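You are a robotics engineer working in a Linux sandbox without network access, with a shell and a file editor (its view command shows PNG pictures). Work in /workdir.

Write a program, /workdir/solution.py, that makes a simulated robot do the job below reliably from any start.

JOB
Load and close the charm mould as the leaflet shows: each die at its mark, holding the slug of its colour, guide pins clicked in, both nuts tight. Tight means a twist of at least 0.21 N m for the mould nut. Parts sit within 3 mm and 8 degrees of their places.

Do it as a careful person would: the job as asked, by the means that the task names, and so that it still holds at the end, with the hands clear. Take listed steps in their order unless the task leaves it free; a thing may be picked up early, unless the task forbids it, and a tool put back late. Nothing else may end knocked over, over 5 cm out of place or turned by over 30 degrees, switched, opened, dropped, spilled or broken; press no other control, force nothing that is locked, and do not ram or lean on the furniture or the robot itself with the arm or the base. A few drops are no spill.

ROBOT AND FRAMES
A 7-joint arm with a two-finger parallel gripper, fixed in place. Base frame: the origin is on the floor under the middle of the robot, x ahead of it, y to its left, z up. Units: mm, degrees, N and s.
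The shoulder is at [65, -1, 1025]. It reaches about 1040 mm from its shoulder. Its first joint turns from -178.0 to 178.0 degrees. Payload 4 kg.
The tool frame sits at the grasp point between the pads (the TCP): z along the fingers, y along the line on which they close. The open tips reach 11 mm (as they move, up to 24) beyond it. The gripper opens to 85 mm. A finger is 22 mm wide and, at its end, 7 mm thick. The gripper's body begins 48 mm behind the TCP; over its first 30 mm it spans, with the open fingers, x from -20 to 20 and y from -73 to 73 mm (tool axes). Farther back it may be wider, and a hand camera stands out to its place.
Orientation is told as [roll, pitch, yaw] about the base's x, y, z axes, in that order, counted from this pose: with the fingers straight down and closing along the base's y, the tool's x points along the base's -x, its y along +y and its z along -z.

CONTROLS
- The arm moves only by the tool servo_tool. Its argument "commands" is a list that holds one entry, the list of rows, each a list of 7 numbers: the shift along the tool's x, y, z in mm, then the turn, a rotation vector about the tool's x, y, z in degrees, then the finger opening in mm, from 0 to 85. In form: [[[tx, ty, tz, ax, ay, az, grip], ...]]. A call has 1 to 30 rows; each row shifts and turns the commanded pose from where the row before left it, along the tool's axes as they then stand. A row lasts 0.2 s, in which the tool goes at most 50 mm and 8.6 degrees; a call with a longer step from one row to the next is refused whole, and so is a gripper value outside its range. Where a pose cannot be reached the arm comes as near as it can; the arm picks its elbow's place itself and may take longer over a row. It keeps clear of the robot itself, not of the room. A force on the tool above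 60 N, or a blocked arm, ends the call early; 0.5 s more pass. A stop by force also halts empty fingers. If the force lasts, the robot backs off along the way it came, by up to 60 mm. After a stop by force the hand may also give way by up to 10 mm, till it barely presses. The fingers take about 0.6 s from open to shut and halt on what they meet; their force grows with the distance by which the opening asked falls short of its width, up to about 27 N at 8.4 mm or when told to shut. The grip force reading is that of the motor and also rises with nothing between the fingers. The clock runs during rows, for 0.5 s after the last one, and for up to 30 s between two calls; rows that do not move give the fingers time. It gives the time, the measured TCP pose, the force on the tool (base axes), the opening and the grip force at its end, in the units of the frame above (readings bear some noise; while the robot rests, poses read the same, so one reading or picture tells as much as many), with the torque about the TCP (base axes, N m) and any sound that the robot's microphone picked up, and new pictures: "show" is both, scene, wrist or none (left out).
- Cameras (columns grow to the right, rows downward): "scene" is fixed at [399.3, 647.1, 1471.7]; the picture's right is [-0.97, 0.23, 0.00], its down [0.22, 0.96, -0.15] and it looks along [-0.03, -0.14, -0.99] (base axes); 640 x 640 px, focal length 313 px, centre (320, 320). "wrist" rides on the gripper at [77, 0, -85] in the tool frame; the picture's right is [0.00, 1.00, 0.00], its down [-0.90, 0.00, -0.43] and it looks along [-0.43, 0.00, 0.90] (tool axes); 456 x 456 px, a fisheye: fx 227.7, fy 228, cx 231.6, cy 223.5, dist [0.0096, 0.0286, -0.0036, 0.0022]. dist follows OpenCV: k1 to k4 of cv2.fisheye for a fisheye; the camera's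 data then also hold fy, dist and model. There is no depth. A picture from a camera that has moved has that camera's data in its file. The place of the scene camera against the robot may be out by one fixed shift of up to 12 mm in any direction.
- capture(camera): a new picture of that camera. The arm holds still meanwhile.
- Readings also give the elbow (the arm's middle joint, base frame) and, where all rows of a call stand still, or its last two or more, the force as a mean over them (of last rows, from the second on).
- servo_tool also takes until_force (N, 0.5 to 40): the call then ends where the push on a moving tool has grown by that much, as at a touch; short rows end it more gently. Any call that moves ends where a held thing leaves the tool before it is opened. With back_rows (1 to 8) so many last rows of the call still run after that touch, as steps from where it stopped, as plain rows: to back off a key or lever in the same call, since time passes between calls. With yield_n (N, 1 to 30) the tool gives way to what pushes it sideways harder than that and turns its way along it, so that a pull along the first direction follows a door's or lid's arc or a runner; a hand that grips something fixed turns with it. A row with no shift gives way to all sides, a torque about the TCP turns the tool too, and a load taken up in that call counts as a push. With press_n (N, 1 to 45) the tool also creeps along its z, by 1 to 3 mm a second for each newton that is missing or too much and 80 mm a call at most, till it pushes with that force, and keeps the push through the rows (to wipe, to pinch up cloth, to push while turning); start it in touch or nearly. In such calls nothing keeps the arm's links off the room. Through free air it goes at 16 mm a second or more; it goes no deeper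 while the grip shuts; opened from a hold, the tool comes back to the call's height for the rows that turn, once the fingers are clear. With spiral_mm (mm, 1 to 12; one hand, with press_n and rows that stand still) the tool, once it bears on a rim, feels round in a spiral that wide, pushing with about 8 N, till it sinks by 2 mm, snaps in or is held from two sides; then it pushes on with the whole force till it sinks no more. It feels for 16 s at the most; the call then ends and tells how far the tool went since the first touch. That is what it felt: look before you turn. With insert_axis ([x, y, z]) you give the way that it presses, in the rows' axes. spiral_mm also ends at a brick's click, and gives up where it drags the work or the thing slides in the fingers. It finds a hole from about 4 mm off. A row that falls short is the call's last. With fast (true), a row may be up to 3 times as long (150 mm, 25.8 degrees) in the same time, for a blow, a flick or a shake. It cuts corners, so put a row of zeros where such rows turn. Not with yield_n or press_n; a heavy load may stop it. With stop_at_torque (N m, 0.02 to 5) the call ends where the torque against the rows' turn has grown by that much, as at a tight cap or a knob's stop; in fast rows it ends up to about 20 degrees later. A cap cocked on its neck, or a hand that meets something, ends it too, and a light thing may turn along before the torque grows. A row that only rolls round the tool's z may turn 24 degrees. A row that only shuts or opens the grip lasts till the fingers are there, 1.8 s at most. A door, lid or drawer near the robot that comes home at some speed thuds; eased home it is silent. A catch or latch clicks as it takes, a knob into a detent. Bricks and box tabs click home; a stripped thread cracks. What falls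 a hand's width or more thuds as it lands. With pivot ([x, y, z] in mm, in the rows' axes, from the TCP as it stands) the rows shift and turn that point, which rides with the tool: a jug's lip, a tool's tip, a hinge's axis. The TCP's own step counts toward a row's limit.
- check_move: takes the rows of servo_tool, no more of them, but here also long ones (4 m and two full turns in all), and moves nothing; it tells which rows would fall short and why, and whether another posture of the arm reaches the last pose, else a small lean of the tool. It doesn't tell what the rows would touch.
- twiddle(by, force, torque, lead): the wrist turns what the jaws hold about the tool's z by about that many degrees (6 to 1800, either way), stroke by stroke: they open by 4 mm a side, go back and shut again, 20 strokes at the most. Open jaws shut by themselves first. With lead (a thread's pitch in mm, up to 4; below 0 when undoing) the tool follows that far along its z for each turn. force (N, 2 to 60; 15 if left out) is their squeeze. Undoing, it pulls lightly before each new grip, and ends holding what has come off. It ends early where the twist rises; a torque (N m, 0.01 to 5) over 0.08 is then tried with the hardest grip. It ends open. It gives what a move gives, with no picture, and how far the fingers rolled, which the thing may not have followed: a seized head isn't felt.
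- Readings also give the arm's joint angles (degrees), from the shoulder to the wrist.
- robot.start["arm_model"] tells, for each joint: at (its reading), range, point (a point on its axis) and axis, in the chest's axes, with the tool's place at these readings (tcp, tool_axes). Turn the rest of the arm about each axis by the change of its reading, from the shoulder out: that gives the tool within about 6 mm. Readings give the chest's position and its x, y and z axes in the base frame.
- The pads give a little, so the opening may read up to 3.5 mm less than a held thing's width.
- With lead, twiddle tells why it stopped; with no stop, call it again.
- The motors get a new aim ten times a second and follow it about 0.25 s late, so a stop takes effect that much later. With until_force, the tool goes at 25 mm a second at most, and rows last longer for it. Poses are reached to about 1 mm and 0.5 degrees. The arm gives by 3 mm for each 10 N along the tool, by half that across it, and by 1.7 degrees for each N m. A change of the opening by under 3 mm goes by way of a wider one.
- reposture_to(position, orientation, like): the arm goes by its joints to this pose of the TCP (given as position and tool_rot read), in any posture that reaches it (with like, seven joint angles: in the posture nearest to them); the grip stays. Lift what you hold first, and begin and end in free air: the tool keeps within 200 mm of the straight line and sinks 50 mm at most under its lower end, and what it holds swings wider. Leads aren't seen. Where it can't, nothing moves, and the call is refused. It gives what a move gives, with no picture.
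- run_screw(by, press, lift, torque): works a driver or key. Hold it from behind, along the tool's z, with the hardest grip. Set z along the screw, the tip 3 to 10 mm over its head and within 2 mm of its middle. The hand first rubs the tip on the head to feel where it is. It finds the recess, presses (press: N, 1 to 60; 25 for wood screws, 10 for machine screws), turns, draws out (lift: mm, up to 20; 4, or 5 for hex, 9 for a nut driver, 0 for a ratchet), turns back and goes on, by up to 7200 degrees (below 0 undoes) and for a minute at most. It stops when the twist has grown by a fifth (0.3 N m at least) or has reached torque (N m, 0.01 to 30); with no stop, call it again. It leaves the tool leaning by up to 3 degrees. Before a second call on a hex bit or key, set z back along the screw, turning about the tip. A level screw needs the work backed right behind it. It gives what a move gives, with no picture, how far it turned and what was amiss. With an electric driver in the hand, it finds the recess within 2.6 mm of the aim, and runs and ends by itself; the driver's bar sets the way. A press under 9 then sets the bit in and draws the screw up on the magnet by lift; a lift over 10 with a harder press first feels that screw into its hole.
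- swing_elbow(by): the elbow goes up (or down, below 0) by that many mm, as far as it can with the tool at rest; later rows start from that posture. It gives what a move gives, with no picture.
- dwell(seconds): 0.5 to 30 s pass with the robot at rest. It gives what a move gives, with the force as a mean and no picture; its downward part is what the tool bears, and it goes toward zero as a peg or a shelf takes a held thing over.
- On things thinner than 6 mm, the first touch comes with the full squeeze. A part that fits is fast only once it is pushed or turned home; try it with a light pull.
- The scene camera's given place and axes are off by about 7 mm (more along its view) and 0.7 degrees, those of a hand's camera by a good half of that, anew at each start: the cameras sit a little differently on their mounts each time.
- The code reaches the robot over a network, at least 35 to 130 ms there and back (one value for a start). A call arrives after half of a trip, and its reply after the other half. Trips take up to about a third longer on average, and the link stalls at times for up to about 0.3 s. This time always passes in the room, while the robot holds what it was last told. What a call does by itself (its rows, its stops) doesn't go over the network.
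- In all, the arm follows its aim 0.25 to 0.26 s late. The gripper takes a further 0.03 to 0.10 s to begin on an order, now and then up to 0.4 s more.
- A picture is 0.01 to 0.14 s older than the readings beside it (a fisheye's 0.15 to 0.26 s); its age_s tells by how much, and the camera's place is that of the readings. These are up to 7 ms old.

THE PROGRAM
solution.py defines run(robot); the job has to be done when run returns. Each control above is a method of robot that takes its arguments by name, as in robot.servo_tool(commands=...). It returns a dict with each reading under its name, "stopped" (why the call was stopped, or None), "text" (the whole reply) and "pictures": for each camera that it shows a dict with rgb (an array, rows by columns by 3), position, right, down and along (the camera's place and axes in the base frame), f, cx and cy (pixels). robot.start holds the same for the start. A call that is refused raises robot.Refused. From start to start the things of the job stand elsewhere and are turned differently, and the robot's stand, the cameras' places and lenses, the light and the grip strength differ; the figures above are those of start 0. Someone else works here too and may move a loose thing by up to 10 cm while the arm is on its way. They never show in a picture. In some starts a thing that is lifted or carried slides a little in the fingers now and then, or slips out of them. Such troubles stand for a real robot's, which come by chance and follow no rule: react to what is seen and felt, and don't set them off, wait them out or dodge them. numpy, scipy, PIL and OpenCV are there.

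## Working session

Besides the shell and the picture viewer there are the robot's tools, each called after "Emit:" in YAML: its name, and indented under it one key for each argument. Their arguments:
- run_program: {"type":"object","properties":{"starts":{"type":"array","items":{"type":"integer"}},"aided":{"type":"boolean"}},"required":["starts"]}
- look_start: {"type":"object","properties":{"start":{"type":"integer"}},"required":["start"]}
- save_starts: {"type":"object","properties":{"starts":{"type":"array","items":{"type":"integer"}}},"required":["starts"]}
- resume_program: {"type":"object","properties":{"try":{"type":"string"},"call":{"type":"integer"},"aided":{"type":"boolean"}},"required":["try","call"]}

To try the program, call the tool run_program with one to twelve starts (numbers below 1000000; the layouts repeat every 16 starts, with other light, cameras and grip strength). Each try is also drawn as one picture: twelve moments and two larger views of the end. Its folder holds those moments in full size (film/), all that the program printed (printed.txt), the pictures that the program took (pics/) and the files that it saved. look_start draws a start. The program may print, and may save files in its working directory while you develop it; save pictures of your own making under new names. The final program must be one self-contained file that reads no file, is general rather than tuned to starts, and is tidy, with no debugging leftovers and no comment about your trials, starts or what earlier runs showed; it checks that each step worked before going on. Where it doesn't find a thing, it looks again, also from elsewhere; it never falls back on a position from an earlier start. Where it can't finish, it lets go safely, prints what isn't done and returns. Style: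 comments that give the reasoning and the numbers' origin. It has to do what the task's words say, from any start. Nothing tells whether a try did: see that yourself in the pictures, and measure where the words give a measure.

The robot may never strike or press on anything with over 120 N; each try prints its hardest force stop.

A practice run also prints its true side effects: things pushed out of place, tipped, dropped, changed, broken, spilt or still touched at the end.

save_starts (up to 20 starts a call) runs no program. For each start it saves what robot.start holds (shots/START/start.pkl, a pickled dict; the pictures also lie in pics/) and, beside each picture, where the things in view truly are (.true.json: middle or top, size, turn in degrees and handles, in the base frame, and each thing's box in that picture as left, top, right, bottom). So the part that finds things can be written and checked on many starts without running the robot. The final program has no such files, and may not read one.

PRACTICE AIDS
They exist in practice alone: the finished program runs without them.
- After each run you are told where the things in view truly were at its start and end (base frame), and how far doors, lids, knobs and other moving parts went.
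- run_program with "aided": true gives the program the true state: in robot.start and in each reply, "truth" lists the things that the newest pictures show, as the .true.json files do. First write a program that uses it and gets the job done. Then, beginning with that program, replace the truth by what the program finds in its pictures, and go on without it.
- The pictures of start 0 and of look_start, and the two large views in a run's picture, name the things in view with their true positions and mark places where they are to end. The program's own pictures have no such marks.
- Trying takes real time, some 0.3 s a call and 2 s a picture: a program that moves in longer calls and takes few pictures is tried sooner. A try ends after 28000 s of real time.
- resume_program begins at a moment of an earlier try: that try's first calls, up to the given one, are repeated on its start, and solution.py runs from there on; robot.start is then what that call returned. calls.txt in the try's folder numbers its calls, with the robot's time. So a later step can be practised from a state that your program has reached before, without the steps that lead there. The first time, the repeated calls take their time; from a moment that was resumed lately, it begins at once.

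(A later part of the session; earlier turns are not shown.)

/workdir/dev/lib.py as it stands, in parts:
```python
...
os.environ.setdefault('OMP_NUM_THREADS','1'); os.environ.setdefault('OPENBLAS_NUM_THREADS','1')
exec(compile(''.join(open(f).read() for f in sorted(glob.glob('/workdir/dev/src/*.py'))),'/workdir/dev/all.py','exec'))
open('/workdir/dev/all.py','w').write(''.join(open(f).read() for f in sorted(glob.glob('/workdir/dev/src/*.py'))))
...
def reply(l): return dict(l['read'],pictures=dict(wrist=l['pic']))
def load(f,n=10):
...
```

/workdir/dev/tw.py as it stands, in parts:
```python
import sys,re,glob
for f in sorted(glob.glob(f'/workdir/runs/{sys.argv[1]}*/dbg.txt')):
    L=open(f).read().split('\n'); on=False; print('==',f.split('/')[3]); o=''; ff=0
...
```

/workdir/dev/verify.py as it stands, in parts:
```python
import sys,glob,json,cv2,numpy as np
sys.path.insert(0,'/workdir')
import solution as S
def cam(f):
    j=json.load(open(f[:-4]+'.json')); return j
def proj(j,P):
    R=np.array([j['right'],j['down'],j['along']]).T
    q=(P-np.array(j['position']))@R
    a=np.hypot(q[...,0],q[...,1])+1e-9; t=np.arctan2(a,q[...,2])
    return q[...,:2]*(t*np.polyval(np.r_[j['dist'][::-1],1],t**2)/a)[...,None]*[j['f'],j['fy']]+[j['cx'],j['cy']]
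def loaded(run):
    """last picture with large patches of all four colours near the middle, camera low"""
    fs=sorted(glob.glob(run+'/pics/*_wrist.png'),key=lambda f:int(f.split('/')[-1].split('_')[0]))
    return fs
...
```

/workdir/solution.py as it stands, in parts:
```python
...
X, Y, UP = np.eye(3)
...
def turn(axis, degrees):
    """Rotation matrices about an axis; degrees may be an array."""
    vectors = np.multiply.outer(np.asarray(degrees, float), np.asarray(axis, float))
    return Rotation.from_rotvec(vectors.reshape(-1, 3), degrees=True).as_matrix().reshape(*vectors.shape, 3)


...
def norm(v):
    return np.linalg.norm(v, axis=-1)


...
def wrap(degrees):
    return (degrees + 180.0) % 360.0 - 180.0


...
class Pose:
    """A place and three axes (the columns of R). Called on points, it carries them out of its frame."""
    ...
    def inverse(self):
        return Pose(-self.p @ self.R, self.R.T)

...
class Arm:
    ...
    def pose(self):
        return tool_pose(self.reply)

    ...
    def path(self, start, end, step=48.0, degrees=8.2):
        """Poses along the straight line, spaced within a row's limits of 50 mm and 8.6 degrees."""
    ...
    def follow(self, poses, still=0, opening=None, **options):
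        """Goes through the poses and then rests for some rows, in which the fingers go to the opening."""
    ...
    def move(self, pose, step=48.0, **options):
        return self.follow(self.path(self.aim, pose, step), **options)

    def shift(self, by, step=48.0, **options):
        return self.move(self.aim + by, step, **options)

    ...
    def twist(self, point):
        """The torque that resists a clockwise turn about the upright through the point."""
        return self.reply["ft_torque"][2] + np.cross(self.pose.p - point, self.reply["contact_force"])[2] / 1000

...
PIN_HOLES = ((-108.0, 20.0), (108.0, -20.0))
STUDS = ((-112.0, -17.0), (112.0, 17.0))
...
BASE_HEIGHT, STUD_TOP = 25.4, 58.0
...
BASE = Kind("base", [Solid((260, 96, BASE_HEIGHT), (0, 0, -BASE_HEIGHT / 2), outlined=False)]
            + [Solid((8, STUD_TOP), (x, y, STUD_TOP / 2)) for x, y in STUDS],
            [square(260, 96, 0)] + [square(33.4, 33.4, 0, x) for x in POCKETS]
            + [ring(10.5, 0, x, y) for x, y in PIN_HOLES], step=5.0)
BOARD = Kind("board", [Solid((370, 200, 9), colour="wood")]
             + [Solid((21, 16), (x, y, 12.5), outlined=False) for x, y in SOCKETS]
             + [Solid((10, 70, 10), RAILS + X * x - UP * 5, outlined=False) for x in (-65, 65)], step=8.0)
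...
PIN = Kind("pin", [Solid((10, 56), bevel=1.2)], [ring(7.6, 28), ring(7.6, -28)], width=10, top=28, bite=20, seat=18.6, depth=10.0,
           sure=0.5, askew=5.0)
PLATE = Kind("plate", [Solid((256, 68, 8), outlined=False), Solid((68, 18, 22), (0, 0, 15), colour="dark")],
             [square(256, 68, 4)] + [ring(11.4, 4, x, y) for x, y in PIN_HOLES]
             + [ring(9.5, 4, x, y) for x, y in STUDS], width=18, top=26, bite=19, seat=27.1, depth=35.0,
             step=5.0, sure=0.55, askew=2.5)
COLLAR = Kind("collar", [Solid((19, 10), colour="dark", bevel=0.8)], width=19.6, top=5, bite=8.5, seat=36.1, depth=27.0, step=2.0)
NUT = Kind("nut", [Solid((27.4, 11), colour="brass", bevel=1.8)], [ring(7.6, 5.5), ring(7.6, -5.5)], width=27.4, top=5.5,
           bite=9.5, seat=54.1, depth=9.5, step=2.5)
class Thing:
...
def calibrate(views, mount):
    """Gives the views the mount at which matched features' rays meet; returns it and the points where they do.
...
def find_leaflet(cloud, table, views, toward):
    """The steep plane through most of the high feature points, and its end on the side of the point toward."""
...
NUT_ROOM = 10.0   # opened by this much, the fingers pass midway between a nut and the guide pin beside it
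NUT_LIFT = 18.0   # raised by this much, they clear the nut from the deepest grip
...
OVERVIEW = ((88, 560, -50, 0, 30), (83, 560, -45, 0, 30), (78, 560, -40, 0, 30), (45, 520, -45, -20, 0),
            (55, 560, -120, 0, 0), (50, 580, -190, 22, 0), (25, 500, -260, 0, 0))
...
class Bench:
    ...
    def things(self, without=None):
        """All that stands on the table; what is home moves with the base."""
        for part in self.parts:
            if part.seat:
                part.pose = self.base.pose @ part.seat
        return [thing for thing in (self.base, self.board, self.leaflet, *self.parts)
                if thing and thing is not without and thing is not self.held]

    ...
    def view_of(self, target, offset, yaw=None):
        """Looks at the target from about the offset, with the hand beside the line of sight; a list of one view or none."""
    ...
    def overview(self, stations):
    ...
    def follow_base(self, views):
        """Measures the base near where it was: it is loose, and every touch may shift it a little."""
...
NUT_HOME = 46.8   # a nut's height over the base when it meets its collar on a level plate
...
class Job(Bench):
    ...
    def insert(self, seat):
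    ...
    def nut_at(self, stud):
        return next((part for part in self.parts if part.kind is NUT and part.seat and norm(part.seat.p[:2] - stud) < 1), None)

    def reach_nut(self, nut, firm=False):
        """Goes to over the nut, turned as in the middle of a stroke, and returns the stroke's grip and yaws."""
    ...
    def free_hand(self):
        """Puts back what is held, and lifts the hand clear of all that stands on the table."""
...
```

View /tmp/v24.png

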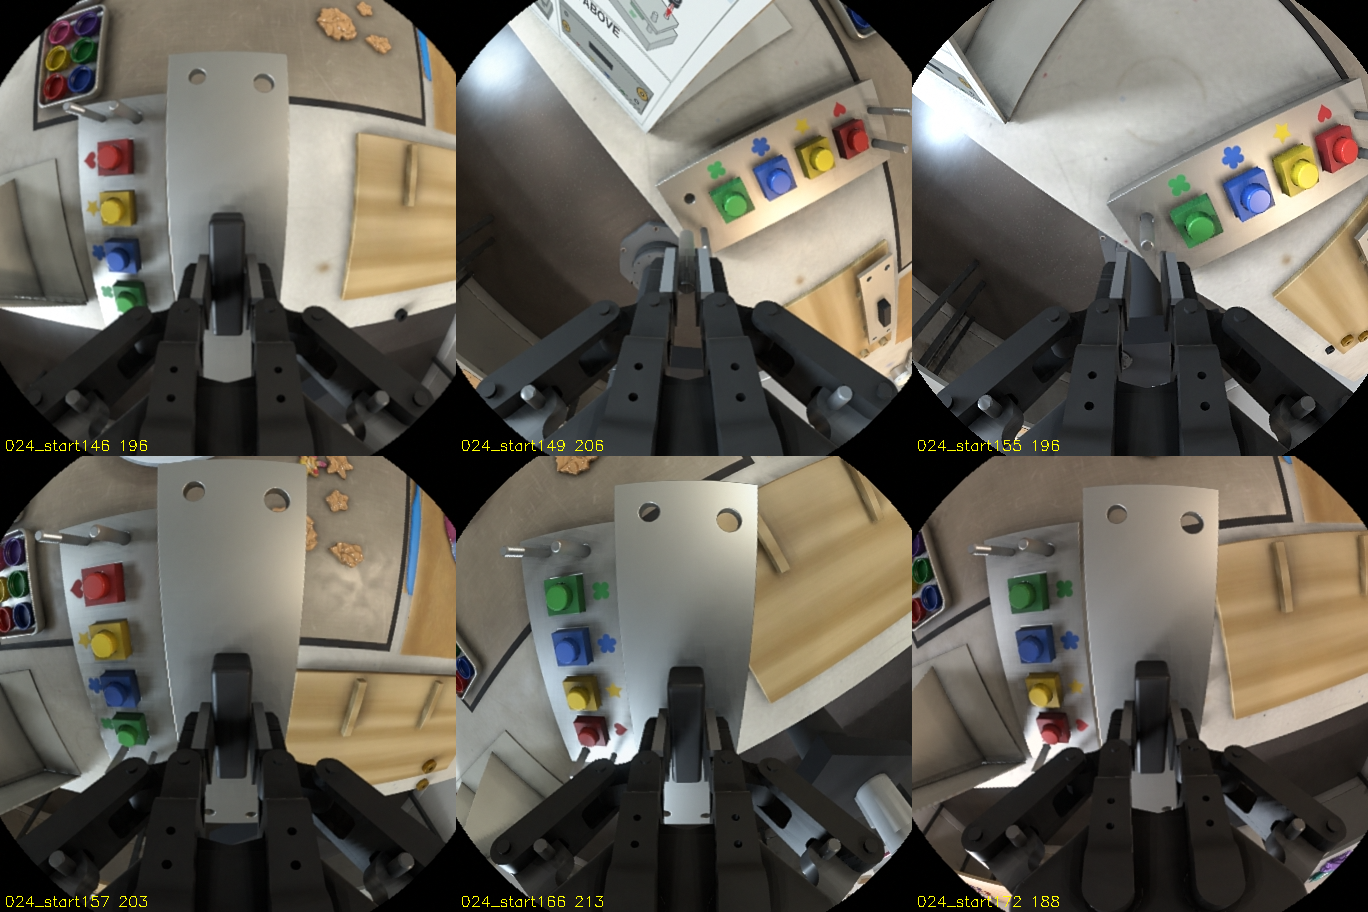

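```bash
cd /workdir; cat > dev/ends.py <<'EOF'
import sys,cv2,numpy as np
sys.path.insert(0,'/workdir/dev'); sys.path.insert(0,'/workdir')
from verify import *
rows=[]
for spec in sys.argv[2:]:
    run,x,y,yaw=spec.split(',');B=S.Pose((float(x),float(y),805.4),S.turn(S.UP,float(yaw)))
    ends=sorted([B((110*s,0,40)) for s in (-1,1)],key=lambda p:-np.linalg.norm(p[:2]))
    P=ends[0]; tiles=[]; last=None
    for f in loaded('runs/'+run)[::-1]:
        j=cam(f); uv=proj(j,P); e=np.array(j['position'])
        if np.linalg.norm(e-P)>220 or uv.min()<70 or uv[0]>386 or uv[1]>290: continue
        if last is not None and np.linalg.norm(e-last)<15: continue
        last=e; u,v=uv.astype(int)
        im=cv2.resize(cv2.imread(f)[v-65:v+65,u-65:u+65],(240,240),interpolation=cv2.INTER_CUBIC)
        cv2.putText(im,run[9:]+' '+f.split('/')[-1][:3],(4,14),0,.5,(0,255,255),1); tiles.append(im)
    pick=[tiles[int(k)] for k in np.r_[0,1,np.linspace(2,min(len(tiles)-1,11),4)]]
    rows.append(np.hstack(pick[::-1]))
cv2.imwrite(sys.argv[1],np.vstack(rows))
EOF
python3 dev/ends.py /tmp/ends.png 025_start148,143,578,-63 025_start151,226,670,-132 025_start154,169,569,29 024_start157,270,649,-135; cp solution.py dev/final_solution.py; sed -n 776,915p solution.py
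```

```text
        places, yaws = blob.p + ring(14, 0, count=6)[1:], yaws[::2]
    if stance == "propped":
        tips = [turn(turn(UP, way) @ X, 20) for way in (0, 90, 180, 270)]
    return [Pose(place, tip @ turn(UP, yaw)) for place in places for tip in tips for yaw in yaws]


def overlap(thing, others):
    """How deep the thing's skin lies in any of the others, the deepest tenth aside."""
    skin = thing.pose(thing.kind.skin[::23])
    return max((-np.percentile(other.distance(skin), 10) for other in others), default=0.0)


def rest(thing, views, others, table):
    """Lays a part that is nearly level quite level, on the table or the board if it is that near to one."""
    axis = thing.pose.R[:, 2]
    normals = [axis, unit(UP - axis * axis[2])] if thing.kind.round else thing.pose.R.T
    normal = max(normals, key=lambda normal: abs(normal[2]))
    tip = swing(normal * np.sign(normal[2]), UP)
    if norm(rotvec(tip)) > thing.kind.askew:
        return False
    thing.pose = thing.pose.turned(tip, thing.pose.p)
    gaps = thing.pose(thing.kind.corners)[:, 2].min() - table - np.array([0, 2 * BOARD.solids[0].half[2]])
    gap = gaps[np.abs(gaps).argmin()]
    if abs(gap) < 2:
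        thing.pose += -UP * gap
    fit(thing, nearest(views, thing.pose.p), others, shift=(3, 3, 0.1 if abs(gap) < 2 else 2), tilt=(0.02, 0.02, 5), reaches=(3, 2))
    return True


def find_parts(volume, kind, colour, others, relief, count, doubt):
    """Up to count loose parts of a kind; doubt tells for a thing how much speaks for its being a look-alike."""
    def gap(pose):
        return relief.headroom(pose(kind.skin), 0)

    def promise(blob):
        return (blob.contrast + 0.1) * np.exp(-5 * doubt(Thing(kind, Pose(blob.p), colour)))

    def starts(stance):
        if kind is PIN and stance == "lying":
            streaks = sorted(lying_pins(volume, relief.table), key=lambda entry: 2 * doubt(Thing(PIN, entry[1])) - entry[0])
            return [[pose @ Pose((0, 0, z), turn(X, yaw)) for z in (-4, 4) for yaw in (-4, 4)] for _, pose in streaks[:12]]
        return [[pose if kind is PLATE else pose + -UP * gap(pose) for pose in starting_poses(kind, blob, stance)] for blob in blobs]

    blobs = sorted((blob for blob in volume.blobs(colour or kind.solids[-1].colour or "thin", kind.width, 0.05)
                    if all(other.distance(blob.p) > 0 for other in others if other.kind.radius < 50)), key=promise)[:-13:-1]
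    found = []
    for stance in ("standing", "propped", "lying", "beside"):
        for poses in starts(stance):
            if poses and all(thing.distance(poses[0].p) > 3 for thing, plain in found if plain):
                # Glare may shift a blob by a fifth of the part's width.
                thing = best_fit(kind, colour, poses, volume.views, others, reaches=(max(kind.width // 3.4, 5), 5, 4))
                if kind is DIE:
                    # Only its bore tells which way up a die is, and a bore in glare shows weakly.
                    upset = best_fit(DIE, colour, [thing.pose @ Pose((0, 0, 0), turn(X, 180))], volume.views, others, reaches=())
                    thing = upset if upset.score > thing.score + 0.15 else thing
                if thing.score > FAINT:
                    level = rest(thing, volume.views, others, relief.table)
                    sunk = max(overlap(thing, others), relief.table - thing.pose(kind.corners)[:, 2].min())
                    thing.score -= doubt(thing) + 0.1 * ramp(gap(thing.pose), 5, 12) + ramp(sunk, 2.8, 5)
                    thing.score -= unlike_steel(thing, volume.views, others) if kind is PIN else 0
                    # Only a level part that fits well makes it needless to try the other stances.
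                    found.append((thing, level and thing.score > CERTAIN))
        found.sort(key=lambda entry: -entry[0].score)
        found = [entry for k, entry in enumerate(found)
                 if all(better.distance(entry[0].pose.p) > 3 for better, _ in found[:k])]
        if sum(plain or thing.score > CERTAIN + 0.1 and stance != "standing" for thing, plain in found) >= count:
            break
    return [thing for thing, _ in found[:count] if thing.score > FAINT]


# ----------------------------------------------------------------------------------------- planning

CRUISE = 60.0     # the empty hand travels at least this far over the table
CARRY = 40.0      # a load goes just over a die on the board, so that it neither bounces nor rolls far if it falls
NUT_ROOM = 10.0   # opened by this much, the fingers pass midway between a nut and the guide pin beside it
NUT_LIFT = 18.0   # raised by this much, they clear the nut from the deepest grip


class Relief:
    """The heights of all that stands on the table, on a 1 mm grid, widened by a few sideways gaps.

    A hand that clears it at a pose also clears it on the way straight down to that pose.
    """

    GAPS = (1, 2, 4, 7, 12)
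    COSTS = np.array([np.inf, 8.0, 2.5, 0.6, 0.15, 0.0])

    def __init__(self, things, table):
        self.table = table
        corners = np.vstack([thing.pose(thing.kind.corners)[:, :2] for thing in things])
        self.corner, self.size = corners.min(0) - 20, np.ptp(corners, axis=0).astype(int) + 40
        heights = np.full(self.size, table, np.float32)
        for thing in things:
            skin = thing.pose(thing.kind.skin)
            np.maximum.at(heights, self._cells(skin), skin[:, 2].astype(np.float32))
        self.levels = []
        for more in np.diff(np.r_[0, self.GAPS]):
            heights = cv2.dilate(heights, cv2.getStructuringElement(cv2.MORPH_ELLIPSE, (2 * more + 1, 2 * more + 1)))
            self.levels.append(heights)

    def _cells(self, points):
        cells = np.clip(points[..., :2] - self.corner + 0.5, 0, self.size - 1).astype(int)
        return cells[..., 0], cells[..., 1]

    def headroom(self, points, level):
        return (points[..., 2] - self.levels[level][self._cells(points)]).min(-1)

    def crowding(self, points):
        """A cost that grows as the gap round the points shrinks, infinite where they would touch."""
        cells, level = self._cells(points), 0
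        while level < len(self.GAPS) and (points[:, 2] - self.levels[level][cells]).min() > 0.4:
            level += 1
        return self.COSTS[level]

    def rise(self, points, height=CRUISE):
        """How far the points must go up (below 0: may come down) to be moved about freely."""
        return max(self.table + height - points[:, 2].min(), 14 - self.headroom(points, -1))


@functools.cache
def hand_points(*openings):
    """Points on the hand's surface at these openings: close on the fingers, wider and 4 mm out elsewhere."""
    points = []
    for k, piece in enumerate(hand_pieces(max(openings)) + hand_pieces(min(openings))[-4::2]):
        finger = piece[..., 2].max() > 0
        piece = piece + (0 if finger else 4) * np.sign(piece - piece.mean((0, 1, 2)))
        edges = [norm(np.diff(piece, axis=axis)).max() for axis in range(3)]
        ticks = [np.linspace(0, 1, int(edge / (2.5 if finger else 7)) + 2) for edge in edges]
        grid = np.einsum("ai,bj,ck,ijkx->abcx", *[np.c_[1 - t, t] for t in ticks], piece, optimize=True)
        shell = np.ones(grid.shape[:3], bool)
        shell[1:-1, 1:-1, 1:-1] = False
        points.append(grid[shell])
    return np.vstack(points)


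def pose_cost(arm, relief, pose, points, lift=70):
    """What speaks against a tool pose: strain on the arm, there and on the way in, a slant, and crowding."""
    slant = angle(pose.R[:, 2], -UP)
    if slant > 85:
        return np.inf
```

View /tmp/ends.png

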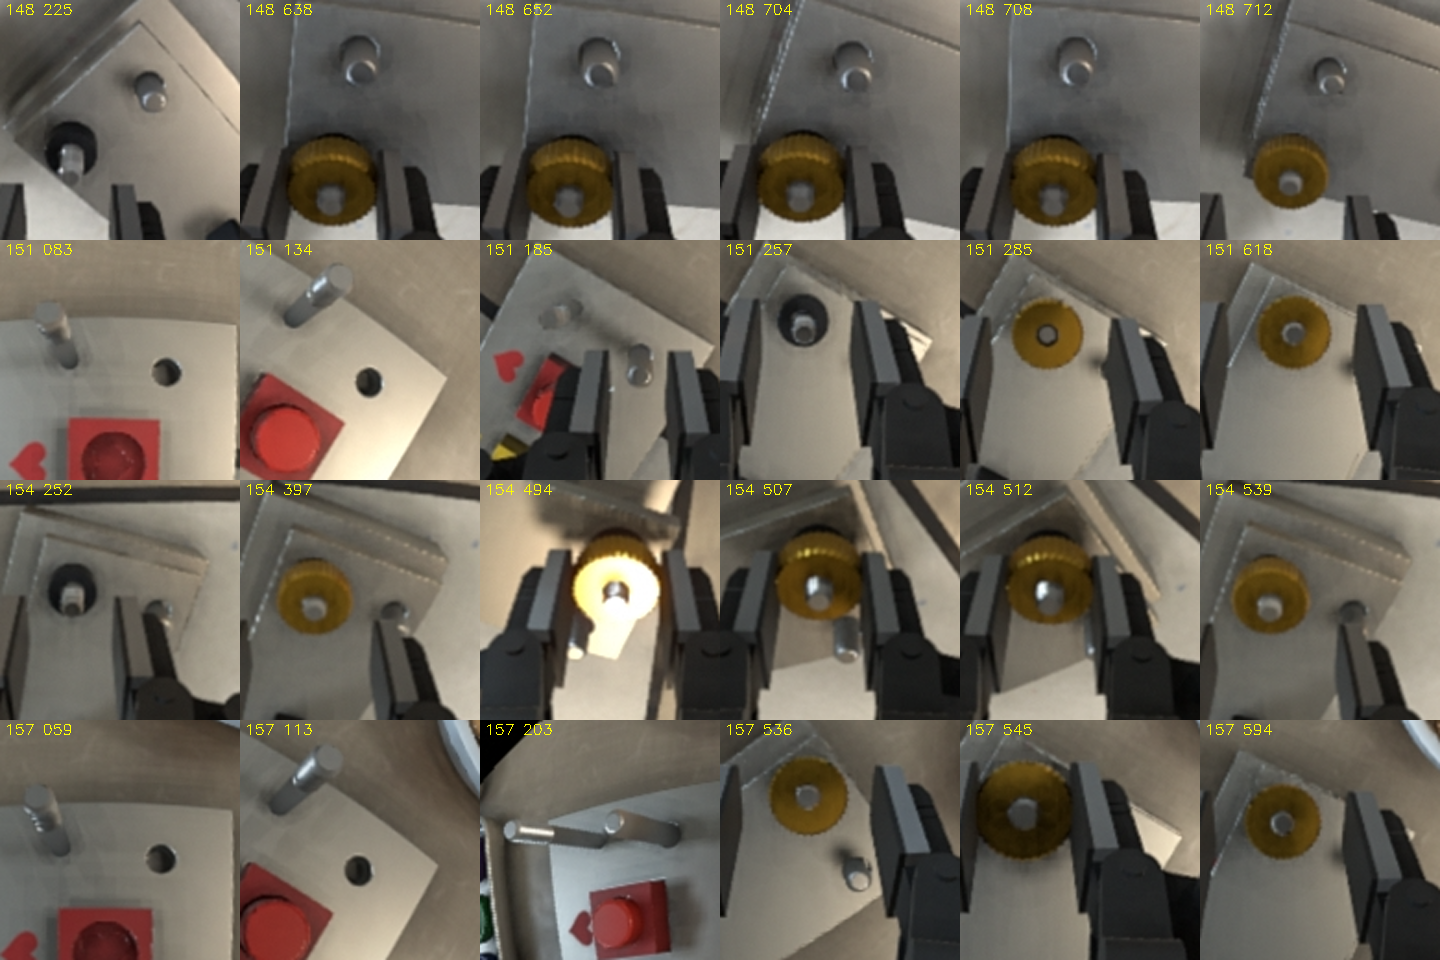

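```bash
cd /workdir; cat > dev/probe_tail.py <<'EOF'


def run(robot):
    job = Job(robot); arm = job.arm
    known = []
    def note():
        for t in arm.reply.get("truth") or []:
            known[:] = [k for k in known if not (k["name"] == t["name"] and norm(np.array(k["centre"]) - t["centre"]) < 25)] + [t]
    job.aside = 0
    wide = []
    for station in OVERVIEW:
        wide += job.overview([station]); note()
    job.mount, cloud = calibrate(wide, job.mount)
    get = lambda name: [k for k in known if k["name"] == name]
    b = get("mould base")[0]
    job.table = b["foot_top_z"][0]
    job.base = Thing(BASE, Pose([*b["centre"][:2], job.table + BASE_HEIGHT], turn(UP, b["yaw"])))
    d = get("mould parts board")[0]
    job.board = Thing(BOARD, Pose([*d["centre"][:2], job.table + 4.5], turn(UP, d["yaw"])))
    job.leaflet = find_leaflet(cloud, job.table, wide, job.base.pose.p)
    for kind, places in ((PIN, PIN_HOLES), (PLATE, [(0, 0)]), (COLLAR, STUDS), (NUT, STUDS)):
        for x, y in places:
            t = Thing(kind, Pose((0, 0, 0))); t.seat = Pose((x, y, NUT_HOME + 0.5 if kind is NUT else kind.seat)); job.parts.append(t)
    job.things()
    views = []
    for x in (-70, 70):
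        for side in (-1, 1):
            views += job.view_of(job.base.pose((x, 0, 15)), UP * 120 + job.base.pose.R[:, 1] * side * 130); note()
    job.follow_base(views)
    B = Pose([*get("mould base")[0]["centre"][:2], job.table + BASE_HEIGHT], turn(UP, get("mould base")[0]["yaw"]))
    for k in sorted(known, key=lambda k: k["name"]):
        if any(w in k["name"] for w in ("die", "slug", "pin", "plate", "collar", "nut")):
            print(k["name"], B.inverse(k["centre"]).round(0), "yaw", round(wrap(k.get("yaw", 0) - get("mould base")[0]["yaw"])), "tilt", k.get("tilt"))
    for stud in STUDS:
        nut = job.nut_at(stud)
        try:
            grip, yaws = job.reach_nut(nut, True); note()
            centre = job.base.pose(nut.seat.p)
            hold = lambda a: Pose(centre, turn(UP, yaws[0] - a)) @ grip
            def rel():
                n = min(get("mould nut"), key=lambda k: norm(np.array(k["centre"]) - centre))
                return n["yaw"], get("mould base")[0]["yaw"]
            n0, b0 = rel()
            arm.move(hold(0) + UP * NUT_LIFT, step=20, still=1)
            arm.move(hold(0), until_force=6)
            arm.grip(0)
            centre[:2] += 0.1 * np.array(arm.reply["contact_force"])[:2]
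            line = []
            for a in np.arange(0, 45, 2.0):
                arm.follow([hold(a)], still=2, show="wrist"); note()
                ts = [arm.twist(centre)]
                for _ in range(3):
                    arm.follow([], still=1); ts.append(arm.twist(centre))
                n, b = rel()
                line.append(f"{a:.0f}:{np.mean(ts):.2f}/{-wrap(n - n0 - b + b0):.0f}")
                if np.mean(ts) > 0.36 or abs(wrap(b - b0)) > 3: break
            print("nut", stud, "hand deg:torque/nut's true further turn:", " ".join(line), "| base turned", wrap(b - b0))
            arm.grip(NUT.width + NUT_ROOM); arm.shift(UP * 35)
        except Setback as e:
            print("probe setback", e); job.free_hand()
EOF
cat dev/final_solution.py dev/probe_tail.py > solution.py; python3 -c "import solution"; for r in 024_start157 025_start159 025_start151 025_start148 025_start158; do tail -1 runs/$r/calls.txt; done
```

```text
564 1024.9 s servo_tool
771 1715.8 s servo_tool
590 1105.9 s servo_tool
683 1047.4 s servo_tool
524 1020.8 s servo_tool
```

Emit:
resume_program:
  try: "024_start157"
  call: 564
  aided: true

```text
start 157: the program crashed; ended at 1043 s after 7 calls; force stops 0; side effects: none; picture: runs/026_start157/film.png
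truly, at the start (base frame, mm): mould base middle [268.0, 649.0, 822.0], turned -134.0 degrees; heart die middle [369.0, 283.0, 800.0], turned -45.0 degrees; plastic slug middle [351.0, 381.0, 796.0], turned -45.0 degrees; star die middle [207.0, 375.0, 791.0], turned -86.0 degrees; plastic slug middle [414.0, 301.0, 796.0], turned -114.0 degrees; flower die middle [431.0, 241.0, 800.0], turned -30.0 degrees; plastic slug middle [314.0, 417.0, 796.0], turned -45.0 degrees; butterfly die middle [336.0, 337.0, 800.0], turned 55.0 degrees; plastic slug middle [387.0, 344.0, 796.0], turned -45.0 degrees; pressure plate middle [449.0, 393.0, 814.0], turned -45.0 degrees; steel collar middle [306.0, 552.0, 785.0], turned -4.0 degrees; steel collar middle [620.0, 298.0, 785.0], turned -98.0 degrees; guide pin middle [590.0, 265.0, 817.0], turned -45.0 degrees; mould nut middle [461.0, 197.0, 794.0], turned -45.0 degrees; guide pin middle [551.0, 226.0, 817.0], turned -45.0 degrees; mould nut middle [438.0, 124.0, 785.0], turned 129.0 degrees
truly, at the end (base frame, mm): mould base middle [270.0, 649.0, 822.0], turned -135.0 degrees; butterfly die middle [219.0, 598.0, 808.0], turned 45.0 degrees; pressure plate middle [270.0, 649.0, 844.0], turned -135.0 degrees; mould nut middle [337.0, 740.0, 854.0], turned -78.0 degrees; mould nut middle [202.0, 558.0, 852.0], turned 85.0 degrees; mould parts board middle [438.0, 318.0, 791.0], turned -45.0 degrees; baking paper middle [686.0, 416.0, 782.0]; baking paper middle [721.0, 422.0, 781.0]; baking paper middle [708.0, 436.0, 782.0]; baking paper middle [739.0, 437.0, 781.0]; marbled plastic slab middle [702.0, 476.0, 783.0], turned -45.0 degrees
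Traceback (most recent call last):
  File "solution.py", line 1841, in run
    d = get("mould parts board")[0]
        ~~~~~~~~~~~~~~~~~~~~~~~~^^^
IndexError: list index out of range
```

```bash
cd /workdir; cp dev/final_solution.py solution.py; md5sum solution.py
```

```text
876b5d8903396fcaeafbabcb515692cb  solution.py
```

```bash
cd /workdir; python3 - <<'EOF'
import glob,json
for f in glob.glob('shots/13/**/*.true.json',recursive=True):
    t=json.load(open(f)); t=t if isinstance(t,list) else t.get('things',t)
    print(f,[k['name'] for k in t])
EOF
grep -n "truth" dev/hook*.py | head -20
python3 - <<'EOF'
p='/workdir/dev/probe_tail.py'; s=open(p).read()
s=s.replace('''    d = get("mould parts board")[0]
    job.board = Thing(BOARD, Pose([*d["centre"][:2], job.table + 4.5], turn(UP, d["yaw"])))
''','''    print(sorted({k["name"] for k in known}))
    job.board = Thing(BOARD, Pose([*robot.start["position"][:2], job.table + 4.5], turn(UP, -45)))
''')
open(p,'w').write(s)
EOF
cat dev/final_solution.py dev/probe_tail.py > solution.py; python3 -c "import solution"
```

```text
shots/13/pics/000_wrist.true.json ['mould base', 'heart die', 'plastic slug', 'star die', 'plastic slug', 'flower die', 'plastic slug', 'butterfly die', 'plastic slug', 'pressure plate', 'steel collar', 'steel collar', 'guide pin', 'mould nut', 'guide pin', 'mould nut']
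shots/13/pics/000_scene.true.json ['mould base', 'heart die', 'plastic slug', 'star die', 'plastic slug', 'flower die', 'plastic slug', 'butterfly die', 'plastic slug', 'pressure plate', 'steel collar', 'steel collar', 'guide pin', 'mould nut', 'guide pin', 'mould nut']
dev/hook.py:31:    def __init__(s, r): s.r = r; s.start = r.start; s.Refused = r.Refused; _note(r.start.get('truth')); _LOG.append(dict(call='start', reply=r.start))
dev/hook.py:35:            if r.get('pictures'): _note(r.get('truth')); _LAST[0] = r.get('truth')
dev/hook.py:36:            _LOG.append(dict(call=name, args=k, reply={a: b for a, b in r.items() if a != 'arm_model' and (a != 'truth' or r.get('pictures'))}))
dev/hook.py:38:            x = {a: (b[:70] if isinstance(b, str) else b) for a, b in r.items() if a not in ('clock', 'position', 'tool_rot', 'contact_force', 'ft_torque', 'grip_width', 'finger_force', 'stopped', 'text', 'pictures', 'joint angles', 'elbow', 'chest position', 'chest axes', 'truth', 'arm_model', 'mean force', "joints allow a turn about the tool's z of")}
dev/hook1.py:44:        if robot.start.get('truth'):
dev/hook2.py:3:    b = [t for t in robot.start['truth'] if t['name'] == 'mould base'][0]['centre'][:2]
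dev/hook4.py:3:    T = robot.start['truth']; B = thing_of([t for t in T if t['name'] == 'mould base'][0])
```

Emit:
resume_program:
  try: "024_start157"
  call: 564
  aided: true

```text
start 157: the program ran to its end; ended at 1255 s after 211 calls; force stops 0; side effects: none; picture: runs/027_start157/film.png
truly, at the start (base frame, mm): mould base middle [268.0, 649.0, 822.0], turned -134.0 degrees; heart die middle [369.0, 283.0, 800.0], turned -45.0 degrees; plastic slug middle [351.0, 381.0, 796.0], turned -45.0 degrees; star die middle [207.0, 375.0, 791.0], turned -86.0 degrees; plastic slug middle [414.0, 301.0, 796.0], turned -114.0 degrees; flower die middle [431.0, 241.0, 800.0], turned -30.0 degrees; plastic slug middle [314.0, 417.0, 796.0], turned -45.0 degrees; butterfly die middle [336.0, 337.0, 800.0], turned 55.0 degrees; plastic slug middle [387.0, 344.0, 796.0], turned -45.0 degrees; pressure plate middle [449.0, 393.0, 814.0], turned -45.0 degrees; steel collar middle [306.0, 552.0, 785.0], turned -4.0 degrees; steel collar middle [620.0, 298.0, 785.0], turned -98.0 degrees; guide pin middle [590.0, 265.0, 817.0], turned -45.0 degrees; mould nut middle [461.0, 197.0, 794.0], turned -45.0 degrees; guide pin middle [551.0, 226.0, 817.0], turned -45.0 degrees; mould nut middle [438.0, 124.0, 785.0], turned 129.0 degrees
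truly, at the end (base frame, mm): mould base middle [270.0, 649.0, 822.0], turned -135.0 degrees; pressure plate middle [270.0, 648.0, 844.0], turned -135.0 degrees; steel collar middle [337.0, 739.0, 843.0], turned -30.0 degrees; guide pin middle [361.0, 711.0, 825.0], turned -31.0 degrees; mould nut middle [337.0, 739.0, 854.0], turned -79.0 degrees; guide pin middle [179.0, 587.0, 824.0], turned -45.0 degrees; mould nut middle [202.0, 557.0, 852.0], turned 82.0 degrees; bottle top middle [214.0, 779.0, 791.0], turned -22.0 degrees; bottle top middle [187.0, 805.0, 791.0], turned -45.0 degrees; bottle top middle [239.0, 804.0, 791.0], turned 24.0 degrees; steel cap dish middle [226.0, 818.0, 789.0], turned -45.0 degrees; rose charm middle [460.0, 623.0, 785.0], turned -45.0 degrees; bottle top middle [213.0, 831.0, 791.0], turned 1.0 degrees; bottle top middle [265.0, 830.0, 791.0], turned 70.0 degrees; flower charm middle [434.0, 745.0, 817.0], turned -47.0 degrees; freeform charm middle [443.0, 735.0, 809.0], turned -45.0 degrees
['baking paper', 'bottle top', 'butterfly die', 'flower charm', 'guide pin', 'heart charm', 'leaflet', 'marbled plastic slab', 'mould base', 'mould nut', 'mould parts board', 'paintbrush', 'plastic sheet', 'pressure plate', 'rose charm', 'silicone spatula', 'star charm', 'steel cap dish', 'steel collar']
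butterfly die [72.  0.  3.] yaw -180 tilt 0
flower die [25. -1.  3.] yaw 90 tilt 0
guide pin [-107.   20.   20.] yaw 104 tilt 0
guide pin [108. -21.  19.] yaw 90 tilt 1
heart die [-71.  -1.   3.] yaw 90 tilt 0
mould nut [-112.  -17.   49.] yaw 57 tilt 0
mould nut [112.  16.  47.] yaw -140 tilt 0
pressure plate [ 0.  0. 39.] yaw 0 tilt 0
star die [-23.  -1.   3.] yaw 90 tilt 0
steel collar [-111.  -18.   38.] yaw 106 tilt 0
steel collar [112.  18.  36.] yaw 20 tilt 0
nut (-112.0, -17.0) hand deg:torque/nut's true further turn: 0:0.10/-0 2:0.18/-0 4:0.20/1 6:0.16/1 8:0.21/1 10:0.16/1 12:0.16/2 14:0.16/1 16:0.13/1 18:0.12/1 20:0.13/1 22:0.08/1 24:0.08/1 26:0.04/1 28:0.07/1 30:-0.01/1 32:-0.00/1 34:-0.00/2 36:-0.07/2 38:-0.06/1 40:-0.10/1 42:-0.06/1 44:0.15/1 | base turned 0.0
nut (112.0, 17.0) hand deg:torque/nut's true further turn: 0:0.01/-0 2:0.09/-0 4:0.08/-0 6:0.06/-0 8:0.04/-0 10:-0.03/-0 12:-0.00/-0 14:-0.01/-0 16:-0.05/-0 18:-0.03/-0 20:-0.08/-0 22:-0.08/-0 24:-0.10/-1 26:-0.01/-1 28:0.10/-1 30:0.20/-0 32:0.17/1 34:0.19/1 36:0.19/2 38:0.18/2 40:0.18/2 42:0.15/3 44:0.12/3 | base turned 0.0
```

```bash
cd /workdir; cp dev/final_solution.py solution.py; md5sum solution.py
```

```text
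876b5d8903396fcaeafbabcb515692cb  solution.py
```

```bash
cd /workdir; ls runs/023_start*/ | head -60; cat dev/hook.py; sed -n 1,80p dev/hook1.py; ls dev; cat dev/build.sh
```

```text
runs/023_start113/:
calls.txt
dbg.txt
film
film.png
pics
printed.txt
solution.py

runs/023_start124/:
calls.txt
dbg.txt
film
film.png
pics
printed.txt
solution.py

runs/023_start134/:
calls.txt
dbg.txt
film
film.png
pics
printed.txt
solution.py

runs/023_start147/:
calls.txt
dbg.txt
film
film.png
pics
printed.txt
solution.py

runs/023_start150/:
calls.txt
dbg.txt
film
film.png
pics
printed.txt
solution.py

runs/023_start153/:
calls.txt
dbg.txt
film
film.png
pics
printed.txt
solution.py


# ======== DEV HOOK
import pickle as _pk, time as _tm, traceback as _tb
np.set_printoptions(precision=2, suppress=True, linewidth=200)
_LOG = []; _TXT = open('dbg.txt', 'w'); _TRUTH = []
def say(*a):
    print(*[round(float(x), 2) if isinstance(x, (float, np.floating)) else x for x in a], file=_TXT, flush=True)
def _note(T):
    for t in T or []:
        if t['name'] not in ('mould base', 'pressure plate') and 'die' not in t['name']:
            c = [o for o in _TRUTH if o['name'] == t['name'] and norm(np.array(o['centre']) - t['centre']) < 12]
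        else: c = [o for o in _TRUTH if o['name'] == t['name']]
        for o in c: _TRUTH.remove(o)
        _TRUTH.append(t)
def thing_of(t):
    n = t['name']; c = np.array(t['centre'], float); R = turn(UP, t.get('yaw', 0))
    if 'die' in n: return Thing(DIE, Pose(c, R), dict(h='red', s='yellow', f='blue', b='green')[n[0]])
    if 'base' in n: return Thing(BASE, Pose(c - [0, 0, 16.6], R))
    if 'plate' in n: return Thing(PLATE, Pose(c - [0, 0, 11], R))
    for k, K in (('slug', SLUG), ('pin', PIN), ('collar', COLLAR), ('nut', NUT)):
        if k in n: return Thing(K, Pose(c, R))
def terr(th):
    T = _LAST[0] if _LAST[0] else []
    c = [(thing_of(t), t) for t in T]; c = [(o, t) for o, t in c if o and o.kind is th.kind and (th.kind is not DIE or o.colour == th.colour)]
    if not c: return '-'
    o, t = min(c, key=lambda o: norm(o[0].pose.p - th.pose.p))
    return f"err{(th.pose.p - o.pose.p).round(1)} tilt {angle(th.pose.R[:,2],UP):.0f}/{t['tilt']}" + (f" yaw{wrap(4*(heading(th.pose.R[:,0])-t['yaw']))/4:.1f}" if not th.kind.round else '')
_LAST = [None]
class _Spy:
    def __init__(s, r): s.r = r; s.start = r.start; s.Refused = r.Refused; _note(r.start.get('truth')); _LOG.append(dict(call='start', reply=r.start))
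    def __getattr__(s, name):
        def f(**k):
            r = _TAMPER[0](s.r, name, k) if _TAMPER[0] else getattr(s.r, name)(**k)
            if r.get('pictures'): _note(r.get('truth')); _LAST[0] = r.get('truth')
            _LOG.append(dict(call=name, args=k, reply={a: b for a, b in r.items() if a != 'arm_model' and (a != 'truth' or r.get('pictures'))}))
            o = {a: b for a, b in k.items() if a not in ('commands', 'show', 'like', 'position', 'orientation', 'insert_axis')}
            x = {a: (b[:70] if isinstance(b, str) else b) for a, b in r.items() if a not in ('clock', 'position', 'tool_rot', 'contact_force', 'ft_torque', 'grip_width', 'finger_force', 'stopped', 'text', 'pictures', 'joint angles', 'elbow', 'chest position', 'chest axes', 'truth', 'arm_model', 'mean force', "joints allow a turn about the tool's z of")}
            say(f'    [{len(_LOG)-1}]', r.get('clock'), name[:5], len(k['commands'][0]) if 'commands' in k else '', o or '', r.get('position'), r.get('tool_rot'), 'F', r.get('mean force', r.get('contact_force')), 'T', r.get('ft_torque'), 'w', r.get('grip_width'), r.get('finger_force'), 'j3', (r.get('joint angles') or [0]*3)[2], x or '', 'PIC' if r.get('pictures') else '')
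            return r
        return f
_fit = fit
def fit(thing, views, *a, **k):
    p0 = thing.pose; s = _fit(thing, views, *a, **k)
    if len(views) == 1 and k.get('tilt') == (0.1, 0.1, 4): say('  hover', thing, s, 'moved', thing.pose.p - p0.p, terr(thing))
    return s
_JOB = [None]; _TAMPER = [None]
def _wrap(cls, name, show=None):
    f = getattr(cls, name)
    def g(self, *a, **k):
        t = _tm.process_time(); say(f'> {name}', *[str(x) for x in a if isinstance(x, (Thing, float, int))], 'call', len(_LOG))
        try: r = f(self, *a, **k)
        except Setback as e: say(f'< {name} SETBACK', e); raise
        say(f'< {name} cpu', _tm.process_time() - t, show(self, r, *a) if show else '')
        return r
    setattr(cls, name, g)
def _state(job):
    _LOG.append(dict(call='state', mount=(job.mount.p, job.mount.R), table=job.table, things=[(t.kind.name, t.colour, t.pose.p.copy(), t.pose.R.copy(), t.score, t.seat and (t.seat.p.copy(), t.seat.R)) for t in job.things()]))
import json as _js
def _fmt(t): return f'{t} {t.score:.2f} {terr(t)}'
_survey = Bench.survey
def survey(self, aside):
    _survey(self, aside); _LAST[0] = list(_TRUTH); _JOB[0] = self
    say('mount', self.mount.p, rotvec(self.mount.R), 'table', self.table, 'marks', self.base.marks, 'leaflet', self.leaflet and (self.leaflet.pose.p, self.leaflet.score))
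    for t in self.things(): say('  ', _fmt(t))
    _state(self)
    TT = [t for t in map(thing_of, _TRUTH) if t and t.kind is not BASE]
    bad = [t for t in self.parts if not any(o.kind is t.kind and norm(o.pose.p - t.pose.p) < 5 for o in TT)]
    if TT and bad or len(self.parts) != 15 or not self.leaflet: print('survey bad', list(map(str, bad)), len(self.parts), bool(self.leaflet))
Bench.survey = survey
_stock = Bench.take_stock
def take_stock(self, more):
    say('> stock', self.spot, more, 'call', len(_LOG)); _state(self); t0 = _tm.process_time()
    _stock(self, more); _state(self); say('< stock cpu', _tm.process_time() - t0, len(self.parts))
    for t in self.things():
        if not t.seat: say('  ', _fmt(t))
Bench.take_stock = take_stock
_wrap(Job, 'fetch', lambda s, r, *a: f'lean {angle(s.arm.aim.R[:,2],-UP):.0f}')
_wrap(Job, 'lower', lambda s, r, *a: f'short {r:.1f}')
_wrap(Job, 'confirm', lambda s, r, t, seat, v: 'off %.1f %.1f %.1f' % s.misfit(t, seat))
_wrap(Job, 'push_home')
_wrap(Job, "reach_nut", lambda s, r, *a: f"lean {angle(r[0].R[:,2],-UP):.0f} {np.ptp(r[1]):.0f}")
_wrap(Job, 'play', lambda s, r, *a: f'play {r:.2f}')
_wrap(Job, 'screw', lambda s, r, *a: f'{a[1]:.0f}>{r if r is None else round(r)}')
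_wrap(Job, 'put_down')
_wrap(Job, 'dab')
_wrap(Job, 'shift_plate')
_wrap(Job, 'free_hand')
_grip = Job.check_grip
def check_grip(self, view):
    a = self.in_hand; _grip(self, view); d = a.inverse @ self.in_hand
    say('  grip', self.held, self.in_hand.p - a.p, rotvec(d.R), terr(self.held))
    if norm(d.p) > 2: print('slid', self.held, d.p.round(1), terr(self.held))
Job.check_grip = check_grip
_base = Job.check_base
def check_base(self, *views):
    a = self.base.pose; _base(self, *views); say('  base', self.base.score, self.base.pose.p - a.p, terr(self.base))
Job.check_base = check_base
def run(robot):
    try:
        job = Job(_Spy(robot)); job.work()
        if robot.start.get('truth'):
            job.view_of(job.base.pose.p, UP * 260); _state(job); B = [t for t in _LAST[0] if t['name'] == 'mould base'][0]; P = thing_of(B).pose.inverse
            say('END', ' '.join(f"{t['name'].split()[-1][:3]}{P(t['centre']).round(0).astype(int).tolist()}t{t['tilt']}" for t in _LAST[0] if 'yaw' in t and thing_of(t) and t is not B))
        if '_after' in globals(): _after(job)
    except Exception: print(_tb.format_exc()[-700:])

all.py
bd0.txt
bd1.py
bd1.txt
bd2.py
bd3.py
bd4.py
bd5.py
bd5_0.pkl
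bd5_1.pkl
bd6.py
build.sh
c1.py
c2.py
c3.py
c4.py
cam.py
d1.py
d2.py
d3.py
d4.py
d5.py
dg.py
e1.py
e_1.py
ed.py
ends.py
f1.py
f2.py
f3.py
f4.py
f5.py
f6.py
f7.py
f8.py
f9.py
fake.py
final_solution.py
g1.py
g10.py
g2.py
g3.py
g4.py
g5.py
g6.py
g7.py
g8.py
g9.py
h1.py
h2.py
h3.py
h4.py
h5.py
h6.py
h7.py
hook.py
hook1.py
hook2.py
hook3.py
hook4.py
hook5.py
l1.py
lib.py
lm.py
mont.py
o1.txt
o2.txt
p1.py
p2.py
p3.py
p4.py
pairs.pkl
plain.py
probe_tail.py
q1.py
q2.py
q3.py
q4.py
r1.py
r2.py
r3.py
r4.py
sh.py
src
src_v1
src_v10
src_v2
src_v3
src_v4
src_v5
src_v6
src_v7
src_v8
src_v9
tw.py
v1.py
v2.py
v3.py
v4.py
v5.py
v6.py
verify.py
w1.py
w10.py
w11.py
w12.py
w13.py
w14.py
w15.py
w16.py
w17.py
w18.py
w19.py
w2.py
w20.py
w21.py
w22.py
w23.py
w24.py
w25.py
w26.py
w3.py
w4.py
w5.py
w6.py
w7.py
w8.py
w9.py
x1.py
x2.py
x3.py
x4.py
x5.py
x6.py
x7.py
x8.py
xlib.py
#!/bin/bash
cd /workdir/dev; cat src/*.py "$@" > /workdir/solution.py; python3 -m py_compile /workdir/solution.py
```

```bash
cd /workdir; cat dev/tw.py; grep -n "^< screw" runs/023_start*/dbg.txt | grep " 135>" | awk '{print $1,$NF}' | tr '\n' ' ' | sed 's/runs\/023_//g; s/\/dbg.txt//g'
```

```text
import sys,re,glob
for f in sorted(glob.glob(f'/workdir/runs/{sys.argv[1]}*/dbg.txt')):
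    L=open(f).read().split('\n'); on=False; print('==',f.split('/')[3]); o=''; ff=0
    for l in L:
        if l.startswith('> screw nut 135'): on=True; o=''; hd=[]; n=0
        elif on and l.startswith('< reach_nut'): o+=' '.join(l.split()[4:])+':'
        elif on and l.startswith('< screw'):
            on=False; print(' ',x,o,'=>',l.split()[-1], f'hd{hd[-1]-hd[0]:.1f} F{ff}')
        elif on and l.startswith('  base'): hd.append(0)
        elif on and re.match(r'\s+\[\d+\]',l):
            T=float(re.search(r'T \[[^]]*, (\S+)\]',l)[1]); m=re.search(r' w (\S+) (\S+)',l); w=float(m[1]); x=re.findall(r'\[(\d+)\.\d+, \d',l)[0]
            if 'stop_at_torque' in l: o+=' |'+('S' if 'stopped in' in l else '-'); ff=m[2]
            elif 'PIC' in l and w<31: o+=f' {T*100:.0f}'+(f'/{w:.1f}'[:1]+f'{w:.1f}'[1:] if len(sys.argv)>2 else '')
        elif l.startswith('END'): print(l[:420])
start113:595:< 135>None start113:618:< 135>None start113:632:< 135>None start113:655:< 135>None start113:694:< 135>111 start113:758:< 135>81 start113:777:< 135>26 start124:810:< 135>None start124:833:< 135>None start124:851:< 135>None start124:874:< 135>None start124:899:< 135>59 start124:959:< 135>80 start124:974:< 135>15 start134:649:< 135>None start134:667:< 135>None start134:682:< 135>None start134:700:< 135>None start134:744:< 135>79 start134:783:< 135>73 start147:592:< 135>None start147:610:< 135>None start147:624:< 135>None start147:643:< 135>None start147:692:< 135>None start147:762:< 135>125 start147:785:< 135>15 start150:756:< 135>None start150:774:< 135>None start150:788:< 135>None start150:806:< 135>None start150:832:< 135>46 start150:867:< 135>78 start150:882:< 135>3 start153:783:< 135>None start153:797:< 135>None start153:820:< 135>None start153:834:< 135>None start153:862:< 135>80 start153:903:<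 135>53 start153:922:< 135>7 
```

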